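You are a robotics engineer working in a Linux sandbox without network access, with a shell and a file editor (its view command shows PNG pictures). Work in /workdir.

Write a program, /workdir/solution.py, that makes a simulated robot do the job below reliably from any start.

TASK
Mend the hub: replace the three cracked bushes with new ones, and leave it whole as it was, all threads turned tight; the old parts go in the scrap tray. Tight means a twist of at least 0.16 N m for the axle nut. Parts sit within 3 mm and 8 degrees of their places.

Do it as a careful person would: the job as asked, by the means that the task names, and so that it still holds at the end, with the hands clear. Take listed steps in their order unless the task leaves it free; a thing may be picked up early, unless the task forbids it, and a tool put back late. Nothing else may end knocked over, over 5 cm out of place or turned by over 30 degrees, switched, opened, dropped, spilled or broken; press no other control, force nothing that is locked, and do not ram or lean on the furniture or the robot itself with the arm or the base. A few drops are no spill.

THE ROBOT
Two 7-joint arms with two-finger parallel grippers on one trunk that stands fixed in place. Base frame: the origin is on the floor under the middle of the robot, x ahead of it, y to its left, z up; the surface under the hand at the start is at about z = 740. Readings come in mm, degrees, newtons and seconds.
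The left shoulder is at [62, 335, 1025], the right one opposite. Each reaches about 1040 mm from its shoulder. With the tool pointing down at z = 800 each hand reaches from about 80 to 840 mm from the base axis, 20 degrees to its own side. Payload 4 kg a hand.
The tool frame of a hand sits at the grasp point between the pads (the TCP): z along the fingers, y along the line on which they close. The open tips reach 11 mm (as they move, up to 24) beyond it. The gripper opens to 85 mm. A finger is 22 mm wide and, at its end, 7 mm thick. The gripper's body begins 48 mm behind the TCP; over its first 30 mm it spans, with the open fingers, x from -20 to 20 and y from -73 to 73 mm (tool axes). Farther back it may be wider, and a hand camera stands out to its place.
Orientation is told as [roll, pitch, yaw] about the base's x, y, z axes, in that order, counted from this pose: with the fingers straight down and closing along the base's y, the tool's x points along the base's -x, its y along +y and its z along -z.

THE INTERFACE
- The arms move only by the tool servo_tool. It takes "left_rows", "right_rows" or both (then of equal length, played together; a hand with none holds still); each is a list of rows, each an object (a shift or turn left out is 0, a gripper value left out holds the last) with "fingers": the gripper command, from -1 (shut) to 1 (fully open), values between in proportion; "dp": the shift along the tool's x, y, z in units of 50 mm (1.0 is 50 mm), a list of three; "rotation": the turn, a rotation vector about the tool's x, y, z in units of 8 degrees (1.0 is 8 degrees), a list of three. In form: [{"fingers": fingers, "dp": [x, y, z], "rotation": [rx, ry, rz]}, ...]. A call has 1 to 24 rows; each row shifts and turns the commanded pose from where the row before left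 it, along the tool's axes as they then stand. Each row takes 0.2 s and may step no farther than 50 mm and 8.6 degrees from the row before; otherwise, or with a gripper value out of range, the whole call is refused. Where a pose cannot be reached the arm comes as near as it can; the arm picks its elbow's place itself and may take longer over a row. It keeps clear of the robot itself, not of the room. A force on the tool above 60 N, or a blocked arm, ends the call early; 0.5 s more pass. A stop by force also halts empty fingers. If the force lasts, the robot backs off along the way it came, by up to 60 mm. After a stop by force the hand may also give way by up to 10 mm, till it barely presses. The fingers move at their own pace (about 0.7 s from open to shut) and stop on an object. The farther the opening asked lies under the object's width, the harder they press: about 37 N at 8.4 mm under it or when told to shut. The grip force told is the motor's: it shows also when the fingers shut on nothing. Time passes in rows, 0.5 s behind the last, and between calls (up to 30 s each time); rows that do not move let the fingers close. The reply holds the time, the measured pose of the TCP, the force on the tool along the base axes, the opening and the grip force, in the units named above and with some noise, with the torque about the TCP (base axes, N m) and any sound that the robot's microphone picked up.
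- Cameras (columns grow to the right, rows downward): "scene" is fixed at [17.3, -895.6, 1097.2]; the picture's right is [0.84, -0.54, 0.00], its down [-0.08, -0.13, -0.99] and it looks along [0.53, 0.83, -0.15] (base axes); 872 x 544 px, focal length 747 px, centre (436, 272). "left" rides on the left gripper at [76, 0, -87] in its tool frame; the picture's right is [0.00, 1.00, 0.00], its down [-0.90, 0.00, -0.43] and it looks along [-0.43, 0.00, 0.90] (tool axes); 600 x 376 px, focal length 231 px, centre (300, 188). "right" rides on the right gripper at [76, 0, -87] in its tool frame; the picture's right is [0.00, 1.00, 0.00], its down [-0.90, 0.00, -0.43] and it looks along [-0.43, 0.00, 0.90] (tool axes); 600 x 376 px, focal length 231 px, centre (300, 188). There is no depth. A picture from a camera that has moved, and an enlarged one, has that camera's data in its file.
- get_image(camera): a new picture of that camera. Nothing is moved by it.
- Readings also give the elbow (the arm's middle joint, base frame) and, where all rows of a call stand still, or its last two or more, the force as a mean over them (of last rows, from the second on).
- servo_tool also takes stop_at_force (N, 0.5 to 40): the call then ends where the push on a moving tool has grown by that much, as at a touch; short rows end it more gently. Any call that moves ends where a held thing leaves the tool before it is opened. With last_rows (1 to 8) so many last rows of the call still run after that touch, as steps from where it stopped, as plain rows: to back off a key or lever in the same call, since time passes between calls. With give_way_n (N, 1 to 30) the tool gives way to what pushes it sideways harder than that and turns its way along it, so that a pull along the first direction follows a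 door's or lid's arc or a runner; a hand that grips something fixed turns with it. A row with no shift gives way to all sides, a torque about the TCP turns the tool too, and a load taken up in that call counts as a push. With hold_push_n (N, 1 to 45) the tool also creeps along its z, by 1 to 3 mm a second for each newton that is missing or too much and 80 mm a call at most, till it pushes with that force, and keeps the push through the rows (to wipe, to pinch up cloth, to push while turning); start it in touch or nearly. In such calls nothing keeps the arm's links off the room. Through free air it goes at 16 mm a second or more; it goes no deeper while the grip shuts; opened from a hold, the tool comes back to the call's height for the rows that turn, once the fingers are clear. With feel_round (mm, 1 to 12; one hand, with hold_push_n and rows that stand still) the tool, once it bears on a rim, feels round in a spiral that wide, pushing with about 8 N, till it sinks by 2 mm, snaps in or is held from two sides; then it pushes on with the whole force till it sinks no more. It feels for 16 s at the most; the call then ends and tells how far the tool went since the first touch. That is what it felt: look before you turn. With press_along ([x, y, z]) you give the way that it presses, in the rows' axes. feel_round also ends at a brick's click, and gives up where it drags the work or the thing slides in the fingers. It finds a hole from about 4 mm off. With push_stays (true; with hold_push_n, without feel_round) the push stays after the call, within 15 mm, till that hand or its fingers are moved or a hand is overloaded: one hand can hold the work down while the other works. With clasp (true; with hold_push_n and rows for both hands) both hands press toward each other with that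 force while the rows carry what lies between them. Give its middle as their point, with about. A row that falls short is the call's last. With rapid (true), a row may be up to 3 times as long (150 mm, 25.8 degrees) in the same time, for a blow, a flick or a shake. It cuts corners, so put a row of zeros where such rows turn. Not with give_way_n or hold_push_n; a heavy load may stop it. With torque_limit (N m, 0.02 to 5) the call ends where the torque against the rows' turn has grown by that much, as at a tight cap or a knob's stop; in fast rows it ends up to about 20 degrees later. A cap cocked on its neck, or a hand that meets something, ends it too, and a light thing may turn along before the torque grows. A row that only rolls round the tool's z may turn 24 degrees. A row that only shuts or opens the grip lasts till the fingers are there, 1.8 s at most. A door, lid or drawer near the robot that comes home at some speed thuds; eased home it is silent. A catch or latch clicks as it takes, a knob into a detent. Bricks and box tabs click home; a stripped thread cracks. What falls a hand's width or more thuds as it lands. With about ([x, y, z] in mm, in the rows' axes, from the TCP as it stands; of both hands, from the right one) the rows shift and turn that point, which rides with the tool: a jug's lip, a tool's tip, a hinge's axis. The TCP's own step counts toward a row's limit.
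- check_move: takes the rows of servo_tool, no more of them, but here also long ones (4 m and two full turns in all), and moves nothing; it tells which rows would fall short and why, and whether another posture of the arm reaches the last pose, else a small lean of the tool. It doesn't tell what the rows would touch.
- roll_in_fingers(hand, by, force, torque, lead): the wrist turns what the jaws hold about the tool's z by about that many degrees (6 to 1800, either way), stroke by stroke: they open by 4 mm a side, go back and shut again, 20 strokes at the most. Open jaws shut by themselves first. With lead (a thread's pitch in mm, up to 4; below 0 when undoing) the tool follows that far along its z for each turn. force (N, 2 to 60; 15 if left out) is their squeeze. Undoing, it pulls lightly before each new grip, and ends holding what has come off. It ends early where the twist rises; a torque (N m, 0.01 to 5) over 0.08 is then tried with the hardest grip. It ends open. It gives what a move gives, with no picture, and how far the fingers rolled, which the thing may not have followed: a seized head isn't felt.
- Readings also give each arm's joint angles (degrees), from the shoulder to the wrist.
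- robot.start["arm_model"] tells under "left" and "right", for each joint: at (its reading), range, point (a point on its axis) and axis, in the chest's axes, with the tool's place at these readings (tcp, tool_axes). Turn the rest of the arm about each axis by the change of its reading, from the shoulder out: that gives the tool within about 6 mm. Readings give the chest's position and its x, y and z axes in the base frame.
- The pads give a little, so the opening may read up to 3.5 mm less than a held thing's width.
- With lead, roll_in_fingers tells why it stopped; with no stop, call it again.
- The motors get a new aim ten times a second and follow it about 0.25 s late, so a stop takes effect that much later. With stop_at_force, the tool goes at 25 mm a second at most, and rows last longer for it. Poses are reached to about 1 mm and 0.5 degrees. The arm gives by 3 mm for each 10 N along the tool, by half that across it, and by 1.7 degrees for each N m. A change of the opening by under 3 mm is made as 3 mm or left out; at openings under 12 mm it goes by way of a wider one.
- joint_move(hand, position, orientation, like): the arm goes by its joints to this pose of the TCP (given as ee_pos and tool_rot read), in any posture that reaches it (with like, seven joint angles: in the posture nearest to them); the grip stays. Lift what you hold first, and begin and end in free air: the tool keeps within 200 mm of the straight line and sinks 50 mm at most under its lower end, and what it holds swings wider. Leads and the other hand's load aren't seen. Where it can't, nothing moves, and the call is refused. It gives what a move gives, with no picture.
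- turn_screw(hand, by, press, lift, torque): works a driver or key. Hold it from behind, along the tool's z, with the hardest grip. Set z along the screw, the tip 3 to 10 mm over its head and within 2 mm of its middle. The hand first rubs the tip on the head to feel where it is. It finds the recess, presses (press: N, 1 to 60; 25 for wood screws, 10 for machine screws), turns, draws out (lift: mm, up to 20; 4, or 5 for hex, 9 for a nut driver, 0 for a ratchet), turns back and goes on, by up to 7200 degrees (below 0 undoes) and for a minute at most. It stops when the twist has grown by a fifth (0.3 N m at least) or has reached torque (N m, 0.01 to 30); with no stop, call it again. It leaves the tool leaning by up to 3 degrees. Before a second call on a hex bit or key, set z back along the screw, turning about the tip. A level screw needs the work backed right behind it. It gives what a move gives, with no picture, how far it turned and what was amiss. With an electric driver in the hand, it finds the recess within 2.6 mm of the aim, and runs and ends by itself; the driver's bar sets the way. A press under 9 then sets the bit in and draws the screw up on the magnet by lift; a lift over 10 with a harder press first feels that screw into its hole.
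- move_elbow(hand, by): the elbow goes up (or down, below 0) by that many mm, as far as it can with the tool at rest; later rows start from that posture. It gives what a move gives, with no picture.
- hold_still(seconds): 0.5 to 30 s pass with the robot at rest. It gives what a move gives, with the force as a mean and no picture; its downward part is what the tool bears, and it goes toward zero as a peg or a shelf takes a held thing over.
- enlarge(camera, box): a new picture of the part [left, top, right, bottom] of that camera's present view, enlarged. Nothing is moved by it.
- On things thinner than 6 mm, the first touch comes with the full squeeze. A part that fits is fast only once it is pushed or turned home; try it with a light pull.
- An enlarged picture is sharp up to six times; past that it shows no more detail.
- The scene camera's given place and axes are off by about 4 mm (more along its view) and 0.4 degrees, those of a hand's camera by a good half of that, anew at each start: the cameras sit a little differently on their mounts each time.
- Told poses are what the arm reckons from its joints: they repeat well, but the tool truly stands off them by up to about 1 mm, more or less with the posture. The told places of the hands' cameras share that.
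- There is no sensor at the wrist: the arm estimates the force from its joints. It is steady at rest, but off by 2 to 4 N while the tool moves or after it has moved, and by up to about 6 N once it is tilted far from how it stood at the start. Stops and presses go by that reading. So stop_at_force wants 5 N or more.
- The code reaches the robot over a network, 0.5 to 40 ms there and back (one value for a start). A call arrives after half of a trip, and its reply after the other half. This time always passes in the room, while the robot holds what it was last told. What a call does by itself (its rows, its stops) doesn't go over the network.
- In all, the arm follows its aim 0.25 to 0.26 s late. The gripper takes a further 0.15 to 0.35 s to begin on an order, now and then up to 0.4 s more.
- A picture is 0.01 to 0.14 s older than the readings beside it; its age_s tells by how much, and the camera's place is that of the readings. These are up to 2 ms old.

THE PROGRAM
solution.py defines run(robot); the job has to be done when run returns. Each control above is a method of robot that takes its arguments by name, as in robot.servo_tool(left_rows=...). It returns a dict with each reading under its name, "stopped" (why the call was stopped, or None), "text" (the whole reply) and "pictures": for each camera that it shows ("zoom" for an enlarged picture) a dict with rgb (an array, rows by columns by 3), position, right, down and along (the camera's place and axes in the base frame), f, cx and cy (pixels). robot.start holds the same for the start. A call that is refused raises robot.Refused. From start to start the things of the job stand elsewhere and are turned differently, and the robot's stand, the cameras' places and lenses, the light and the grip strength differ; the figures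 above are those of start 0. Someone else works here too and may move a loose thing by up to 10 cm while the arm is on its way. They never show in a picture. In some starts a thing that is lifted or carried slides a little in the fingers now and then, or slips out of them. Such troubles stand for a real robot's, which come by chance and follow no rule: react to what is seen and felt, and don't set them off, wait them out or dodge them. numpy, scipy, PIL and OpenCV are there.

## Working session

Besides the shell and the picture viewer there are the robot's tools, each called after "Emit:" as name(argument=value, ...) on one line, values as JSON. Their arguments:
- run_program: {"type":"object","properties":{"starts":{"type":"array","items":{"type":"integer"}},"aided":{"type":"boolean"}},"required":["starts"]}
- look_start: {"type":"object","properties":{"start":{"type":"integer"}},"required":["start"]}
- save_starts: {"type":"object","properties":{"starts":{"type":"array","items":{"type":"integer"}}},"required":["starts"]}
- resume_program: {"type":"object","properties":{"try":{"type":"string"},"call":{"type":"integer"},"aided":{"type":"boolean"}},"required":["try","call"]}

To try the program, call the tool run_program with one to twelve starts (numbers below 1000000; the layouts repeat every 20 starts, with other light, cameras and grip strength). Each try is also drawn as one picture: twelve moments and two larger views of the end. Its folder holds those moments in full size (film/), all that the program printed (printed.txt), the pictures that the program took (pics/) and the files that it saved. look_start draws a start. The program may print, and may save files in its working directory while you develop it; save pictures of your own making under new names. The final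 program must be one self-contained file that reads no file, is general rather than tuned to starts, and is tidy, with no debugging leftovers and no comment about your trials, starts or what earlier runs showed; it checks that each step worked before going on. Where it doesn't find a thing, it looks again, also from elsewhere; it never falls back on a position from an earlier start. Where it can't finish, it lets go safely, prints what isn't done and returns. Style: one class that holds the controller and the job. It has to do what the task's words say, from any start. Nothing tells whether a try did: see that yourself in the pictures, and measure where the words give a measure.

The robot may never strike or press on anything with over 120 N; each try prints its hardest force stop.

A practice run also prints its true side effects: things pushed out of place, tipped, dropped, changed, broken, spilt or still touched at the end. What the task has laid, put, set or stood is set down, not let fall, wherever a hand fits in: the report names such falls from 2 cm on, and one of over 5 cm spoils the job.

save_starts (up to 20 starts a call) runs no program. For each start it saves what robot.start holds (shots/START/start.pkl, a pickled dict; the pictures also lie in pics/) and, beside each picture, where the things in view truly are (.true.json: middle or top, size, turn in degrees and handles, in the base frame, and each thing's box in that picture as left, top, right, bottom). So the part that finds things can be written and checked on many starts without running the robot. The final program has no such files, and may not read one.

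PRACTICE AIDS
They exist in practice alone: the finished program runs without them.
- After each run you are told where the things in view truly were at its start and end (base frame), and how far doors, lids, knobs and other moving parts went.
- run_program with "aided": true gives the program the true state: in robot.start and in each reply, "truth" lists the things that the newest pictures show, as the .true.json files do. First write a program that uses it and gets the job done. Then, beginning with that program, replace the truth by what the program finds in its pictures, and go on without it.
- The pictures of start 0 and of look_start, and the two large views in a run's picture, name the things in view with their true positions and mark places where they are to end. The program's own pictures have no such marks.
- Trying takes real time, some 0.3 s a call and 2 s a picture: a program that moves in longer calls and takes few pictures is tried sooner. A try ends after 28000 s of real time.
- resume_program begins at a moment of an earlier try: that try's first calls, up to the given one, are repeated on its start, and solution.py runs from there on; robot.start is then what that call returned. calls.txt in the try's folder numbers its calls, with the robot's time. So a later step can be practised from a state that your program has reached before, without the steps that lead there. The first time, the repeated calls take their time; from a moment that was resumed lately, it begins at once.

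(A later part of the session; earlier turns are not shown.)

```bash
cd /workdir && ls && ls dev && wc -l dev/job.py && sed -n 1,330p dev/job.py
```

```text
__pycache__
dev
pics
runs
shots
solution.py
start0
v
__pycache__
base.py
cfg.py
dbg.py
ed.py
eng.py
job.py
job_0110.py
job_0140.py
job_0305.py
kin.py
lay.py
log.sh
meas.py
mk.sh
mont.py
ov.py
show.sh
stats.py
t1.py
t10.py
t2.py
t3.py
t4.py
t5.py
t6.py
t7.py
t8.py
t9.py
tail.py
vis0.py
1107 dev/job.py
"""Mends the rear hub: takes it apart, changes its three cracked bushes and builds it up again.

The right hand does the work. Its camera finds the parts by fitting edge models to enlarged pictures.
Lengths are in mm and angles in degrees. A pose of the hand is [x, y, z, yaw, lean]; a lean above 0
raises the hand's camera. A thing has a place (its middle) and a turn (its axes as columns).
"""
from collections import namedtuple
from contextlib import suppress
from dataclasses import dataclass, field

import cv2
import numpy as np
from scipy.optimize import minimize
from scipy.spatial import KDTree
from scipy.spatial.transform import Rotation

X, Y, Z = LEVEL = np.eye(3)
UP = np.array([0, 0, 1.0, 0, 0])

TABLE_TOP, BOARD_TOP, TRAY_FLOOR, PLATE_TOP, HUB_TOP, AXLE_TOP = 740, 752, 756, 764, 826, 904
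SEAT_HEIGHT = {"bush": 825, "carrier": 844, "collar": 876, "washer": 886, "nut": 893.75}
POCKET_CIRCLE = 41
THREAD_PITCH, THREAD_START = 1.75, 904
NUT_TORQUE = 0.4

WRIST_LENGTH, WRIST_RANGE = 309, (340, 722)
HOVER = 35
VIEWPOINTS = ((0, 0), (110, -120), (110, 120), (-110, -120), (-110, 120))

Shape = namedtuple("Shape", "name radius height edges walls symmetry width depth", defaults=((), 0, 0, 0))


@dataclass(eq=False)
class Thing:
    """What is known of a thing. Hold is its place and turn in the tool's axes, seat where it was last being put."""
    name: str
    shape: Shape = None
    place: np.ndarray = None
    turn: np.ndarray = field(default_factory=LEVEL.copy)
    hold: tuple = None
    seat: np.ndarray = None
    cracked: bool = False


# Geometry

def turned(axis, degrees):
    return Rotation.from_rotvec(np.multiply(axis, degrees), degrees=True).as_matrix()


def rotation_vector(turn):
    return Rotation.from_matrix(turn).as_rotvec(degrees=True)


def heading(vector):
    return np.degrees(np.arctan2(vector[1], vector[0]))


def wrapped(angle, period=360):
    return (angle + period / 2) % period - period / 2


def tilt(turn):
    return np.degrees(np.arccos(np.clip(turn[2, 2], -1, 1)))


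def lying(turn):
    return 45 < tilt(turn) < 135


def apart(a, b):
    """The distance of places as seen from above."""
    return np.linalg.norm(np.asarray(a)[..., :2] - np.asarray(b)[..., :2], axis=-1)


def directions(vectors):
    return vectors / np.linalg.norm(vectors, axis=-1, keepdims=True)


def grid(*axes):
    return np.stack(np.meshgrid(*axes), -1).reshape(-1, len(axes)).astype(float)


def around(radii, count, phase=0.0):
    """Points at equal angles round the origin, at the radii taken in turn."""
    angle = np.radians(phase + np.arange(count) * 360 / count)
    return np.resize(radii, count)[:, None] * np.c_[np.cos(angle), np.sin(angle)]


def tool_turn(pose):
    return turned(Z, pose[3]) @ turned(Y, pose[4]) @ np.diag([-1, 1, -1])


def prism(thing, top, at=(0, 0), half=(0, 0), radius=0):
    """An upright obstacle whose outline is a rounded rectangle in the thing's axes."""
    return [*(thing.place + thing.turn @ (*at, 0))[:2], np.radians(heading(thing.turn[:, 0])), *half, radius, top]


def gaps(points, prisms):
    """The sideways distance of each point from each prism, below 0 inside it."""
    x, y, angle, half_x, half_y, radius, _ = prisms.T
    dx, dy = points[:, :1] - x, points[:, 1:2] - y
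    u = np.abs(dx * np.cos(angle) + dy * np.sin(angle)) - half_x
    v = np.abs(dy * np.cos(angle) - dx * np.sin(angle)) - half_y
    return np.hypot(np.maximum(u, 0), np.maximum(v, 0)) + np.minimum(np.maximum(u, v), 0) - radius


def tip_reach(opening):
    """How far the fingertips stand beyond the TCP."""
    return np.interp(opening, (17, 28, 44, 60, 85), (24.2, 23.6, 22, 19, 11))


def hand_points(opening):
    """Points on the edges and lower faces of the boxes that enclose the hand, in tool axes."""
    y = opening / 2
    boxes = [(-20, 20, -min(y + 42, 73), min(y + 42, 73), -78, -44), (-44, 44, -44, 44, -350, -74),
             (40, 100, -23, 23, -180, -67), (-60, -37, -19, 19, -112, -67)]
    for side in (1, -1):
        boxes += [(-11, 11, side * y, side * (y + 13), -12, tip_reach(opening)),
                  (-19, 19, side * y, side * (y + 26), -48, -10)]
    points = []
    for box in np.reshape(boxes, (-1, 3, 2)):
        block = grid(*(np.linspace(a, b, int(abs(b - a) / 8) + 2) for a, b in box))
        faces = (block[:, :, None] == box).any(2)
        points.append(block[(faces.sum(1) > 1) | (block[:, 2] == box[2, 1])])
    return np.concatenate(points)


# Edge models of the parts

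def edge_rows(points, tangents, top, side):
    """Edge samples: the point, its tangent and the normals of the faces from which it can be seen."""
    outward = np.cross(tangents, Z)
    flat = np.broadcast_to(Z * top, points.shape)
    return np.stack([points, tangents, flat if top else outward, outward if side else flat], 1)


def ring(radius, z, top=1, side=False, at=(0, 0)):
    outward = np.pad(around(1, int(np.clip(3 * radius, 16, 64)), 3), ((0, 0), (0, 1)))
    return edge_rows(radius * outward + (*at, z), np.cross(Z, outward), top, side)


def polygon(corners, z, count, side=False):
    starts = np.array([(*corner, z) for corner in corners], float)
    sides = np.roll(starts, -1, 0) - starts
    shares = np.arange(1, count + 1) / (count + 1)
    points = (starts[:, None] + shares[:, None] * sides[:, None]).reshape(-1, 3)
    return edge_rows(points, np.repeat(directions(sides), count, 0), 1, side)


def rectangle(x, y, z, count):
    return polygon([(x, y), (-x, y), (-x, -y), (x, -y)], z, count)


def uprights(corners, heights):
    points = np.array([(*corner, z) for corner in corners for z in heights])
    outward = directions(points * (1, 1, 0))
    return np.stack([points, np.broadcast_to(Z, points.shape), outward @ turned(Z, 15), outward @ turned(Z, -15)], 1)


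def both_ends(*rings):
    return [ring(radius, end * z, end, side) for radius, z, side in rings for end in (1, -1)]


def model(name, radius, height, edges, **more):
    return Shape(name, radius, height, np.concatenate(edges).astype(np.float32), **more)


BUSH = model("bush", 14, 26, both_ends((14, 11.6, True), (12.6, 13, False), (7.5, 13, False), (5.4, 12, False)),
             walls=[(14, -11, 11)], width=28, depth=10.5)
COLLAR = model("collar", 11, 16, both_ends((11, 7.8, True), (7.4, 8, False), (6.4, 7, False)),
               walls=[(11, -7, 7)], width=22, depth=12)
WASHER = model("washer", 15, 4, both_ends((14.9, 1.8, True), (7.2, 2, False)), width=30, depth=6)
NUT = model("nut", 12, 11.5, [polygon(around(10.97, 6), 5.75, 5, True), uprights(around(10.97, 6), (-2, 0, 2, 4)),
                              *both_ends((6.3, 5.75, False)), ring(12, -3.8, 0, True), ring(12, -5.5, -1, True)],
            symmetry=60, width=19, depth=8)
CARRIER = model("carrier", 74, 48, [ring(21, 24), ring(29.8, 3.7), ring(22.3, 4.8, 0, True),
                                    *[ring(7.7, 3.2, at=at) for at in around(55.7, 4)],
                                    *[ring(7, 9, at=at) for at in around(40.8, 4, 45)],
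                                    polygon(around((75, 66.7), 72), 3.2, 1)], symmetry=90, width=44, depth=15)
TRAY = model("tray", 82, 30, [rectangle(65, 50, 15, 12), rectangle(62, 47, 15, 12)], symmetry=180)
BOARD = model("board", 322, 12, [rectangle(160, 280, 6, 30)], symmetry=180)


def extent(shape, turn, sign):
    """How far a turned part reaches above (1) or below (-1) its middle."""
    upright = abs(turn[2, 2])
    return sign * (shape.height / 2 * upright + shape.radius * np.sqrt(max(1 - upright ** 2, 0)))


def rests(shape):
    """The turns in which a part can come to rest."""
    standing = [turned(Z, yaw) for yaw in range(0, shape.symmetry or 1, 15)]
    if shape is NUT:
        return standing + [turn @ turned(X, 180) for turn in standing] + [turned(Z, yaw) @ turned(Y, 83) for yaw in range(0, 360, 20)]
    return standing + [turned(Z, yaw) @ turned(Y, 90) for yaw in range(0, 180, 15) if shape.walls]


# Vision

def project(picture, points):
    rays = np.asarray(points, float) - picture["position"]
    scale = picture["f"] / np.maximum(rays @ picture["along"], 1.0)
    return np.stack([picture["cx"] + scale * (rays @ picture["right"]), picture["cy"] + scale * (rays @ picture["down"])], -1)


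def sample(picture, image, points):
    """The image's values at the places where the picture shows these points."""
    pixels = (project(picture, points) - 0.5).astype(np.float32)
    return np.concatenate([cv2.remap(image, part[None], None, cv2.INTER_LINEAR)[0]
                           for part in np.array_split(pixels, len(pixels) // 30000 + 1)])


def edge_field(picture, blur):
    """The picture's thin edges with their doubled direction, spread over so many pixels."""
    fields = picture.setdefault("fields", {})
    if not fields:
        light = cv2.GaussianBlur(np.log(picture["rgb"].astype(np.float32) + 25), (0, 0), 0.9)
        dx, dy = (cv2.Sobel(light, -1, *order) / 8 for order in ((1, 0), (0, 1)))
        thin = cv2.Canny(*((d * 1e4).astype(np.int16) for d in (dx, dy)), 60, 100, L2gradient=True) > 0
        doubled = ((dx + 1j * dy) ** 2).mean(2)
        doubled *= thin / (np.abs(doubled) + 0.012 ** 2)
        fields[0] = np.dstack([doubled.real, doubled.imag]).astype(np.float32)
    if blur not in fields:
        fields[blur] = cv2.GaussianBlur(fields[0], (0, 0), blur) * (2.5 * blur)
    return fields[blur]


def match(picture, shape, places, turns, blur):
    """How well the shape's visible edges lie on the picture's edges, up to about 1, for each of many poses."""
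    camera = np.array([picture[k] for k in ("right", "down", "along")], np.float32)
    turns = (camera @ np.reshape(turns, (-1, 3, 3))).astype(np.float32)
    places = ((np.reshape(places, (-1, 3)) - picture["position"]) @ camera.T).astype(np.float32)[:, None]
    points, tangents, *normals = (shape.edges[:, k] @ turns.transpose(0, 2, 1) for k in range(4))
    points = points + places
    tangents = np.broadcast_to(tangents, points.shape)
    seen = np.minimum(*((normal * points).sum(2) for normal in normals)) < -0.1 * points[..., 2]
    axis = turns[:, None, :, 2]
    for radius, low, high in shape.walls:
        across = np.cross(axis, places)
        across *= radius / (np.linalg.norm(across, axis=2, keepdims=True) + 1e-6)
        line = places + axis * np.linspace(low, high, len(shape.edges) // 30, dtype=np.float32)[:, None]
        outline = np.concatenate([line + across, line - across], 1)
        points = np.concatenate([points, outline], 1)
        tangents = np.concatenate([tangents, np.broadcast_to(axis, outline.shape)], 1)
        seen = np.concatenate([seen, np.ones(outline.shape[:2], bool)], 1)
    u, v = (points[..., k] / np.maximum(points[..., 2], 1) for k in (0, 1))
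    du, dv = tangents[..., 0] - u * tangents[..., 2], tangents[..., 1] - v * tangents[..., 2]
    field = cv2.remap(edge_field(picture, blur), u * float(picture["f"]) + float(picture["cx"] - 0.5),
                      v * float(picture["f"]) + float(picture["cy"] - 0.5), cv2.INTER_LINEAR)
    agreement = (field[..., 0] * (dv * dv - du * du) - field[..., 1] * 2 * du * dv) / (du * du + dv * dv + 1e-6)
    return (np.tanh(agreement) * seen).sum(1) / np.maximum(seen.sum(1), 1) / np.tanh(1)


def fit(picture, shape, place, turn, shifts=(), turns=(), pivot=None):
    """The best place and turn near the given ones, and its score. Shifts and turns are vectors as long as the search is wide."""
    pivot = place if pivot is None else pivot
    moves = np.array([(*shift, 0, 0, 0) for shift in shifts] + [(0, 0, 0, *spin) for spin in np.radians(turns)])
    points = place + shape.edges[:, 0] @ turn.T
    nudged = [points + 0.01 * (move[:3] + np.cross(move[3:], points - pivot)) for move in moves]
    pixels = 100 * np.linalg.norm(project(picture, nudged) - project(picture, points), axis=2).max(1)

    def poses(steps):
        move = np.reshape(steps / pixels, (-1, len(moves))) @ moves
        spin = Rotation.from_rotvec(move[:, 3:]).as_matrix()
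        return pivot + move[:, :3] + spin @ (place - pivot), spin @ turn

    blur = 1.5
    while np.prod(2 * np.ceil(pixels / (1.5 * blur)) + 1) > 6000:
        blur *= 1.25
    trials = grid(*(np.linspace(-p, p, 2 * int(np.ceil(p / (1.5 * blur))) + 1) for p in pixels))
    steps = trials[np.argmax(match(picture, shape, *poses(trials), blur))]
    while True:
        simplex = steps + blur * np.vstack([np.zeros(len(steps)), np.eye(len(steps))])
        best = minimize(lambda s: -match(picture, shape, *poses(s), blur)[0], steps, method="Nelder-Mead",
                        options={"initial_simplex": simplex, "xatol": 0.05 * blur, "fatol": 1e-3})
        steps = best.x
        if blur <= 1.5:
            return poses(steps)[0][0], poses(steps)[1][0], -best.fun
        blur = max(1.5, blur / 2.25)


def fit_cocked(picture, shape, seat, turn):
    """Like fit, for a part that may be stuck askew above its seat; the place is where it crosses the seat's axis."""
    top = seat + Z * (8 + shape.height / 2)
    ray = directions(top - picture["position"])
    across = directions(np.cross(ray, Z))
    upward = np.cross(ray, across)
    place, askew, _ = fit(picture, shape, seat + 8 * Z, turn, [5 * across, 8 * upward], [12 * X, 12 * Y], top)
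    place, _, score = fit(picture, shape, place, askew, [across, upward, 9 * ray], [5 * X, 5 * Y], place + askew[:, 2] * shape.height / 2)
    return place + ray * ((seat - place)[:2] @ ray[:2]) / (ray[:2] @ ray[:2]), turn, score


def spot(picture, shape, supports, count):
    """The best few fits of a part that rests on any of these points, as (place, turn, score)."""
    if not len(supports):
        return []
    size = int(2 * shape.radius * picture["f"] / np.linalg.norm(supports.mean(0) - picture["position"]))
    edginess = cv2.blur(np.linalg.norm(edge_field(picture, 0), axis=2), (size, size)) * size
    supports = supports[sample(picture, edginess, supports + Z * shape.height / 2) > 1.2]
    if not len(supports):
        return []
    sparse, turns = shape._replace(edges=shape.edges[::3]), rests(shape)
    scores = np.array([match(picture, sparse, supports - Z * extent(shape, turn, -1), turn, 2.2) for turn in turns])
    found = []
    for _ in range(count):
        best = supports[scores.max(0).argmax()]
        near = apart(supports, best) < 0.8 * shape.radius
        fits = []
        for k in np.argsort(-(scores * near).max(1))[:3]:
            place = supports[(scores[k] * near).argmax()] - Z * extent(shape, turns[k], -1)
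            fits.append(fit(picture, shape, place, turns[k], [2 * X, 2 * Y], [8 * Z] if shape.symmetry or k else []))
        found.append(max(fits, key=lambda f: f[2]))
        scores[:, near] = 0
    return found


def distinct(sightings):
    """The sightings, the best first, without second ones of the same place."""
    ranked = sorted(sightings, key=lambda sighting: -sighting[2])
    return [s for k, s in enumerate(ranked) if all(apart(s[0], better[0]) > 20 for better in ranked[:k])]


def rustiness(picture, shape, place, turn):
    """How much redder than blue a part looks at the end that faces the camera."""
    height = shape.height * np.sign((picture["position"] - place) @ turn[:, 2])
    points = np.concatenate([ring(0.75 * shape.radius, share * height)[:, 0] for share in (0.45, 0.25)])
    red, _, blue = np.median(sample(picture, picture["rgb"], place + points @ turn.T), 0)
    return (red - blue) / (red + blue + 40)
```

```bash
cd /workdir && sed -n 330,720p dev/job.py
```

```text
class HubRepair:
    def __init__(self, robot):
        self.robot = robot
        self.reading = robot.start
        self.shoulders = {hand: np.add(robot.start["chest position"], robot.start["arm_model"][hand]["point"][0] * (X + Y))
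                          for hand in ("left", "right")}
        tcp, turn = self.tool()
        camera = robot.start["pictures"]["right"]
        self.lens = {k: camera[k] for k in ("f", "cx", "cy")}
        self.camera = {k: turn.T @ (camera[k] - tcp * (k == "position")) for k in ("position", "right", "down", "along")}
        self.mount_error = np.zeros(3)
        self.colour_cast = 0
        self.aim = self.commanded = None
        self.cramped = False
        self.opening = self.reading["right_width"]
        self.board = self.hub = self.held = None
        self.tray = Thing("scrap tray", TRAY)
        self.stack = self.carrier, self.collar, self.washer, self.nut = [Thing(s.name, s) for s in (CARRIER, COLLAR, WASHER, NUT)]
        self.spares = [Thing("new bush", BUSH) for _ in range(3)]
        self.fitted = [Thing("old bush", BUSH) for _ in range(4)]
        self.parts = self.stack + self.spares + self.fitted
        self.pockets, self.blocked = [], []

    # The arm

    def tool(self):
        """The measured place and turn of the TCP."""
        turn = Rotation.from_euler("xyz", self.reading["right_tool_rot"], degrees=True).as_matrix()
        return np.array(self.reading["right_ee_pos"], float), turn @ np.diag([-1, 1, -1])

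    def bearing(self, place):
        return heading(place[:2] - self.shoulders["right"][:2])

    def take_stock(self):
        """Go on from the pose at which the hand really stands."""
        tcp, turn = self.commanded = self.tool()
        rough = self.bearing(tcp) - 180 + self.reading["right_joint angles"][6]
        yaw = rough + wrapped(heading(turn[:, 1]) - 90 - rough)
        self.aim = np.array([*tcp, yaw, np.degrees(np.arctan2(turn[2, 0], -turn[2, 2]))])

    def unfold(self, hand, place, yaw):
        """Bring an arm to a pose by its joints, with the elbow up and in line with the hand."""
        side = 1 if hand == "right" else -1
        bearing = heading(np.subtract(place, self.shoulders[hand]))
        posture = [side * bearing, 25, 0, 90, 0, 65, wrapped(180 + side * (yaw - bearing))]
        self.reading = self.robot.joint_move(hand=hand, position=np.array(place, float).tolist(),
                                             orientation=[0, 0, wrapped(float(yaw))], like=np.array(posture).tolist())
        self.take_stock()

    def play(self, rows, **limits):
        """Play rows; True if one of the limits ended them. Any other stop, or a lost part, is an error."""
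        self.reading = self.robot.servo_tool(right_rows=rows, **limits)
        stopped = self.reading["stopped"] or ""
        if self.held and ("left the tool" in stopped or self.reading["right_width"] < self.held.shape.width - 4):
            lost, self.held = self.held, None
            raise RuntimeError(f"the {lost.name} left the fingers")
        if any("out of reach" in key for key in self.reading):
            self.cramped = True
            raise RuntimeError("the arm fell short")
        if stopped and "asked" not in stopped and "feel_round" not in limits:
            raise RuntimeError(stopped)
        return bool(stopped)

    def move(self, *poses, step=35, opening=None, **limits):
        """Go through the poses in straight lines; True if a touch ended the move."""
        askew = np.linalg.norm(rotation_vector(self.commanded[1].T @ tool_turn(self.aim)))
        way = [self.aim] if askew > 1.4 else []
        for start, end in zip((self.aim, *poses), poses):
            count = max(np.linalg.norm((end - start)[:3]) / step, np.abs(end - start)[3:].sum() / 7, 1)
            way += list(np.linspace(start, end, int(np.ceil(count - 1e-6)) + 1)[1:])
        fingers = {} if opening is None or opening == self.opening else {"fingers": float(opening / 42.5 - 1)}
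        self.opening = opening or self.opening
        for stretch in np.array_split(way, (len(way) + 23) // 24):
            rows = []
            for self.aim in stretch:
                tcp, turn = self.commanded
                self.commanded = self.aim[:3], tool_turn(self.aim)
                rows.append({"dp": (turn.T @ (self.aim[:3] - tcp) / 50).tolist(),
                             "rotation": (rotation_vector(turn.T @ self.commanded[1]) / 8).tolist(), **fingers})
            if self.play(rows, **limits):
                self.aim[2] = self.commanded[0][2] = self.tool()[0][2]
                return True
        return False

    def settle(self, *poses, **more):
        """A move in free air, after which the measured pose corrects the reckoning of the commanded one."""
        self.move(*poses, **more)
        (tcp, turn), (told_tcp, told_turn) = self.commanded, self.tool()
        self.commanded = (tcp + told_tcp) / 2, turn @ turned(rotation_vector(turn.T @ told_turn), 0.5)

    def grip(self, opening):
        self.opening = opening
        self.play([{"fingers": float(opening / 42.5 - 1)}])

    def roll(self, by, first=(), **limits):
        """Turn the upright hand about its axis, after some first rows; True if the twist ended the turn."""
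        count = int(abs(by) / 23.5) + 1
        if self.play([*first, *[{"rotation": [0, 0, float(-by / count / 8)]}] * count], **limits):
            self.take_stock()
            return True
        self.aim = self.aim + (0, 0, 0, by, 0)
        self.commanded = self.commanded[0], self.commanded[1] @ turned(Z, -by)
        return False

    def picture(self, place=None, reach=None):
        """A picture of the hand's camera: whole, or enlarged to show what is within reach of a place."""
        tcp, turn = self.tool()
        if place is None:
            picture = self.robot.get_image(camera="right")["pictures"]["right"]
        else:
            camera = {**self.lens, **{k: turn @ v + tcp * (k == "position") for k, v in self.camera.items()}}
            size = 2 * np.array([camera["cx"], camera["cy"]])
            depth = max((place - camera["position"]) @ camera["along"], 50)
            part = size * np.clip(reach * camera["f"] / depth / camera["cy"], 1 / 6, 1)
            corner = np.clip(project(camera, place) - part / 2, 0, size - part)
            box = np.round([*corner, *(corner + part)]).astype(int).tolist()
            picture = self.robot.enlarge(camera="right", box=box)["pictures"]["zoom"]
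        return {**picture, "position": picture["position"] + turn @ self.mount_error}

    # Room for the hand

    def surfaces(self, skip=None):
        """What a part can lie on, besides the table."""
        prisms = [prism(self.board, BOARD_TOP, half=(160, 280)), prism(self.hub, PLATE_TOP, half=(75, 75)),
                  prism(self.hub, HUB_TOP, radius=71)]
        if self.tray.place is not None:
            prisms.append(prism(self.tray, TRAY_FLOOR, half=(63, 48)))
        if self.carrier in self.known_parts(skip):
            prisms.append(prism(self.carrier, self.carrier.place[2] + 3.2, radius=75))
        return prisms

    def known_parts(self, skip=None):
        return [part for part in self.parts if part.place is not None and part is not skip and part is not self.held]

    def obstacles(self, skip=None):
        """All that the hand has to stay out of, with the card that leans behind the board."""
        prisms = self.surfaces(skip) + self.blocked
        prisms += [prism(self.hub, AXLE_TOP, radius=7), prism(self.hub, 760, (-140, -13), (27, 11))]
        prisms += [prism(self.board, TABLE_TOP + 1.8 * (d + 5), (320 + d, 0), (150, 330)) for d in range(0, 150, 10)]
        if self.tray.place is not None:
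            for side in (1, -1):
                prisms += [prism(self.tray, 783, (63.5 * side, 0), (1.5, 50)), prism(self.tray, 783, (0, 48.5 * side), (65, 1.5))]
        for part in self.known_parts(skip):
            if part.shape is CARRIER:
                prisms += [prism(part, part.place[2] + 9, at, radius=7) for at in around(40.8, 4, 45)]
                prisms.append(prism(part, part.place[2] + 24, radius=22))
            else:
                radius = part.shape.radius * (1 + 0.4 * np.sin(np.radians(tilt(part.turn))))
                prisms.append(prism(part, part.place[2] + extent(part.shape, part.turn, 1), radius=radius))
        return np.array(prisms)

    def basket_zone(self):
        """Where the washing basket may stand; the hand enters it only when it has to, and then feeling its way."""
        return np.array([prism(self.board, 845, (80, 485), (240, 150)), prism(self.board, 880, (80, 525), (240, 150))])

    def outline(self, opening):
        """Points of the hand and of what it holds, in tool axes."""
        if not self.held:
            return hand_points(opening)
        offset, turn = self.held.hold
        shape = self.held.shape
        rims = np.concatenate([ring(shape.radius, z)[:, 0] for z in np.linspace(-0.5, 0.5, 3) * shape.height])
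        return np.vstack([hand_points(opening), offset + rims @ turn.T])

    def wrist(self, pose):
        """Where the wrist is in this pose, counted from the shoulder."""
        return pose[:3] - WRIST_LENGTH * tool_turn(pose)[:, 2] - self.shoulders["right"]

    def reaches(self, pose):
        bearing = self.bearing(pose[:3])
        spans = np.linalg.norm([self.wrist(pose), self.wrist(pose + 2 * HOVER * UP)], axis=1)
        return bearing - 340 <= pose[3] <= bearing - 20 and WRIST_RANGE[0] < spans.min() and spans.max() < WRIST_RANGE[1]

    def roomiest(self, poses, outline, target=None):
        """Of these poses one that the arm reaches with room to spare, the first one's lean and a free view of the target."""
        obstacles, basket, enough = self.obstacles(target), self.basket_zone(), 12

        def room(points, prisms):
            tall = prisms[prisms[:, 6] > points[:, 2].min()]
            return np.where(points[:, 2:] < tall[:, 6], gaps(points, tall), enough).min(initial=enough)

        def worth(spare):
            return min(3 * spare - 8, spare / 2 + 2)

        def cost(pose):
            return 0.5 * abs(pose[4] - poses[0][4]) + 0.005 * abs(pose[3] - self.aim[3])

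        best, best_rating = None, -np.inf
        for pose in sorted(filter(self.reaches, poses), key=cost):
            if worth(enough) - cost(pose) <= best_rating:
                break
            turn = tool_turn(pose)
            points = pose[:3] + outline @ turn.T
            spare = room(points, obstacles)
            rating = worth(spare) - cost(pose) - 0.3 * (enough - room(points, basket))
            if target:
                camera = pose[:3] + turn @ self.camera["position"] + HOVER * Z
                sight = np.linspace(camera, target.place + Z * target.shape.height / 2, 25)[:-4]
                rating -= 4 * (room(sight, obstacles) < 3)
            if spare > 0 and rating > best_rating:
                best, best_rating = pose, rating
        return best

    def within_reach(self, pose):
        """The pose, shifted toward or away from the shoulder as far as the arm needs it."""
        wrist = self.wrist(pose)
        span = np.sqrt(np.clip(wrist @ wrist, *np.square(WRIST_RANGE)) - wrist[2] ** 2)
        return pose + np.pad(wrist[:2] * (span / np.linalg.norm(wrist[:2]) - 1), (0, 3))

    def travel(self, goal, opening=None):
        """Go to a pose by the lowest arch that clears everything, loose things out of their known places included."""
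        change = np.abs(goal - self.aim)
        if change.max() < 0.1 and opening in (None, self.opening):
            return
        if apart(goal, self.aim) < 12 and change[3:].sum() < 10:
            return self.settle(goal, opening=opening)
        way = np.linspace(self.aim, goal, int(max(apart(goal, self.aim) / 28, change[3:].sum() / 6.5)) + 2)
        prisms = np.vstack([self.obstacles(), self.basket_zone()])
        outline = self.outline(max(opening or 0, self.reading["right_width"]))
        for _ in range(3):
            for k, pose in enumerate(way):
                pose[:] = self.within_reach(pose) if 0 < k < len(way) - 1 else pose
                points = pose[:3] + outline @ tool_turn(pose).T
                ground = np.where(gaps(points, prisms) < 20, prisms[:, 6], BOARD_TOP + 32).max(1)
                pose[2] += max((ground + 12 - points[:, 2]).max(), 0)
            for _ in range(len(way) ** 2):
                way[1:-1, 2] = np.maximum(way[1:-1, 2], (way[:-2, 2] + way[2:, 2]) / 2)
        if way[0, 2] > self.aim[2] + 3:
            self.move(way[0], opening=opening)
        self.settle(*way[1:], opening=opening)
        if way[-1, 2] > goal[2] and self.move(goal, step=5, stop_at_force=10):
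            self.move(way[-1])
            raise RuntimeError("the hand met something on its way down")

    # Finding things

    def overlook(self, shift=(0, 0)):
        """Hold the camera high over the hub, or lower and to one side of it."""
        middle = self.hub.place[:2] if self.hub else np.array([540, -100])
        pose = np.array([0, 0, 0, -180, 13.0])
        pose[:3] = (*(middle + shift), 1120 if any(shift) else 1170) - tool_turn(pose) @ self.camera["position"]
        (self.travel if self.hub else self.settle)(self.within_reach(pose), opening=None if self.held else 85)

    def find_hub(self):
        """The board narrows the search for the carrier, whose grey steel also shows the camera's colour cast."""
        for shift in VIEWPOINTS:
            self.overlook(shift)
            picture = self.picture()
            place, turn, _ = fit(picture, BOARD, np.array([500, -100, BOARD_TOP - 6.0]), LEVEL, [180 * X, 230 * Y], [15 * Z])
            supports = place + grid(np.arange(-100, 121, 3), np.arange(-220, 221, 3), [74]) @ turn.T
            for hub, pins, likeness in spot(picture, CARRIER, supports, 1):
                place, turn, score = fit(picture, BOARD, np.array([hub[0] - 25, hub[1], place[2]]), turn, [10 * X, 10 * Y], [8 * Z])
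                if likeness > 0.33 and score > 0.5:
                    self.board, self.hub = Thing("board", BOARD, place, turn), Thing("hub", None, hub, turn)
                    self.carrier.turn, self.colour_cast = pins, rustiness(picture, CARRIER, hub, pins)
                    for part in self.stack:
                        part.place = self.seat(part.shape)
                    return
        raise RuntimeError("the hub is not to be seen")

    def find_tray(self):
        for shift in VIEWPOINTS:
            self.overlook(shift)
            picture = self.picture()
            points = self.board.place + grid(np.arange(-240, 161, 4), np.arange(-380, 341, 4), [24]) @ self.board.turn.T
            red, green, blue = sample(picture, picture["rgb"], points).T.astype(float)
            points = points[(red > 2.2 * green) & (red > 2 * blue) & (np.abs(points - self.hub.place)[:, :2].max(1) > 90)]
            if len(points) > 200:
                guess = np.array([*np.median(points, 0)[:2], BOARD_TOP + TRAY.height / 2])
                place, turn, score = fit(picture, TRAY, guess, LEVEL, [30 * X, 30 * Y], [90 * Z])
                if score > 0.7:
                    return self.shift_tray(place, turn)
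        raise RuntimeError("the scrap tray is not to be seen")

    def shift_tray(self, place, turn):
        """Note where the tray now stands; what lies in it has gone along."""
        spin = turned(Z, wrapped(heading(turn[:, 0]) - heading(self.tray.turn[:, 0]), 180))
        for part in filter(self.in_tray, self.known_parts()):
            part.place, part.turn = place + spin @ (part.place - self.tray.place), spin @ part.turn
        self.tray.place, self.tray.turn = place, spin @ self.tray.turn

    def tray_stands(self):
        """Whether the tray, seen from close by, is still where it was."""
        place, turn, score = fit(self.picture(), TRAY, self.tray.place, self.tray.turn, [6 * X, 6 * Y], [4 * Z])
        if score > 0.42:
            self.shift_tray(place, turn)
        return score > 0.42

    def in_tray(self, thing):
        return self.tray.place is not None and (np.abs((thing.place - self.tray.place) @ self.tray.turn) < (55, 40, 12)).all()

    def sightings(self, thing, shift=(0, 0)):
        """Where one viewpoint shows things of this kind besides the known ones, as (place, turn, score), the best first."""
        self.overlook(shift)
        shape, surfaces, prisms, found = thing.shape, np.array(self.surfaces(thing)), self.obstacles(thing), []
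        tcp, axes = self.tool()
        fingers = KDTree(directions(hand_points(self.opening) - self.camera["position"]))
        for cell in self.board.place + (grid((-92, 96), (-265, 0, 265), [6]) + (shift[0] / 2, shift[1], 0)) @ self.board.turn.T:
            supports = cell + grid(np.arange(-95, 96, 2.5), np.arange(-133, 135, 2.5), [0]) @ self.board.turn.T
            supports[:, 2] = np.where(gaps(supports, surfaces) < 0, surfaces[:, 6], TABLE_TOP).max(1)
            blocked = ((gaps(supports, prisms) < 5) & (prisms[:, 6] > supports[:, 2:])).any(1)
            hidden = fingers.query(directions((supports - tcp) @ axes - self.camera["position"]))[0] < 0.07
            picture = self.picture(cell, 105 + shape.radius)
            found += [s for s in spot(picture, shape, supports[~blocked & ~hidden], 6) if self.right_kind(thing, picture, *s[:2])]
        return distinct(found)

    def right_kind(self, thing, picture, place, turn):
        """Cracked bushes look rusty; all other parts but the brass collar are grey."""
        rusty = rustiness(picture, thing.shape, place, turn) > self.colour_cast + 0.13
        return thing.shape is COLLAR or rusty == thing.cracked

    def look_at(self, thing, reach=10):
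        """Measure a thing from close by; False if it is not within reach of where it is thought to be."""
        shape = thing.shape
        picture = self.picture(thing.place, 1.2 * shape.radius + reach)
        spin = [(30 if shape is NUT else 10) * Z] if shape.symmetry or lying(thing.turn) else []
        shifts = [X, Y, reach * Z] if self.captive(thing) else [reach * X, reach * Y]
        place, turn, score = fit(picture, shape, thing.place, thing.turn, shifts, spin)
        enough = 0.5 if thing.cracked else 0.7 if lying(turn) else 0.6
        if score < enough and self.captive(thing):
            (place, turn, score), enough = fit_cocked(picture, shape, thing.place, thing.turn), 0.62
        if score < enough or not self.right_kind(thing, picture, place, turn):
            return False
        thing.place, thing.turn = place, turn
        return True

    def hover_over(self, thing):
        """Stand over a thing, ready to grasp it if there is room, and see whether it is there."""
        for rise in (0, 30, 70):
            pose = self.grasp_pose(thing, rise)
            if pose is not None:
                self.travel(pose + HOVER * UP, opening=thing.shape.width + 12)
                return self.look_at(thing)
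        return False

    def confirm(self, thing, sightings):
        """Look closely at one sighting after the other; True once one is the thing."""
        for thing.place, thing.turn, *_ in sightings:
            if self.hover_over(thing):
                return True
        thing.place = None
        return False

    def locate(self, thing):
        """Find a thing on the seat for which it was bound, where it was last, or anywhere else; end hovering over it."""
        guesses = [(thing.seat, LEVEL), (thing.place, thing.turn)]
        if thing.place is not None and self.captive(thing):
            guesses.reverse()
        if self.confirm(thing, [guess for guess in guesses if guess[0] is not None]):
            return
        self.find_tray()
        doubtful = []
        for shift in VIEWPOINTS:
            sightings = self.sightings(thing, shift)
            if self.confirm(thing, [s for s in sightings if s[2] > 0.72][:3]):
                return
            doubtful += [s for s in sightings if 0.5 < s[2] <= 0.72]
        if not self.confirm(thing, distinct(doubtful)[:8]):
            raise RuntimeError(f"the {thing.name} is not to be found")

    def calibrate(self):
        """See the nut from three sides: what turns with the hand in these measures is the camera's mounting error."""
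        pose = np.array([*self.hub.place[:2], AXLE_TOP + 45, self.bearing(self.hub.place) - 300, 0])
        self.travel(pose, opening=50)
        self.nut.place = self.seat(NUT)
        equations, measures = [], []
        for by in (0, 120, 120):
            self.roll(by)
            picture = self.picture(self.nut.place, 24)
            place, turn, _ = fit(picture, NUT, self.nut.place, self.nut.turn, [10 * X, 10 * Y], [30 * Z])
            ray = directions(place - picture["position"])
            place, self.nut.turn, score = fit(picture, NUT, place, turn, [X, Y, 7 * ray], [2 * Z])
            if score < 0.5:
                raise RuntimeError("the nut is not to be seen on the axle")
            equations.append(np.c_[X, Y, -self.tool()[1]])
            measures.append(place - SEAT_HEIGHT["nut"] * Z)
        solution = np.linalg.lstsq(np.vstack(equations), np.concatenate(measures), rcond=None)[0]
        if np.abs(np.vstack(equations) @ solution - np.concatenate(measures)).max() > 1.2:
            raise RuntimeError("the views of the nut disagree")
        self.hub.place[:2] = solution[:2]
        self.mount_error += solution[2:]
        for part in self.stack:
            part.place = self.seat(part.shape)

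    def seat(self, shape, offset=(0, 0)):
        return np.array([*(self.hub.place[:2] + offset), SEAT_HEIGHT[shape.name]])

    # Handling
```

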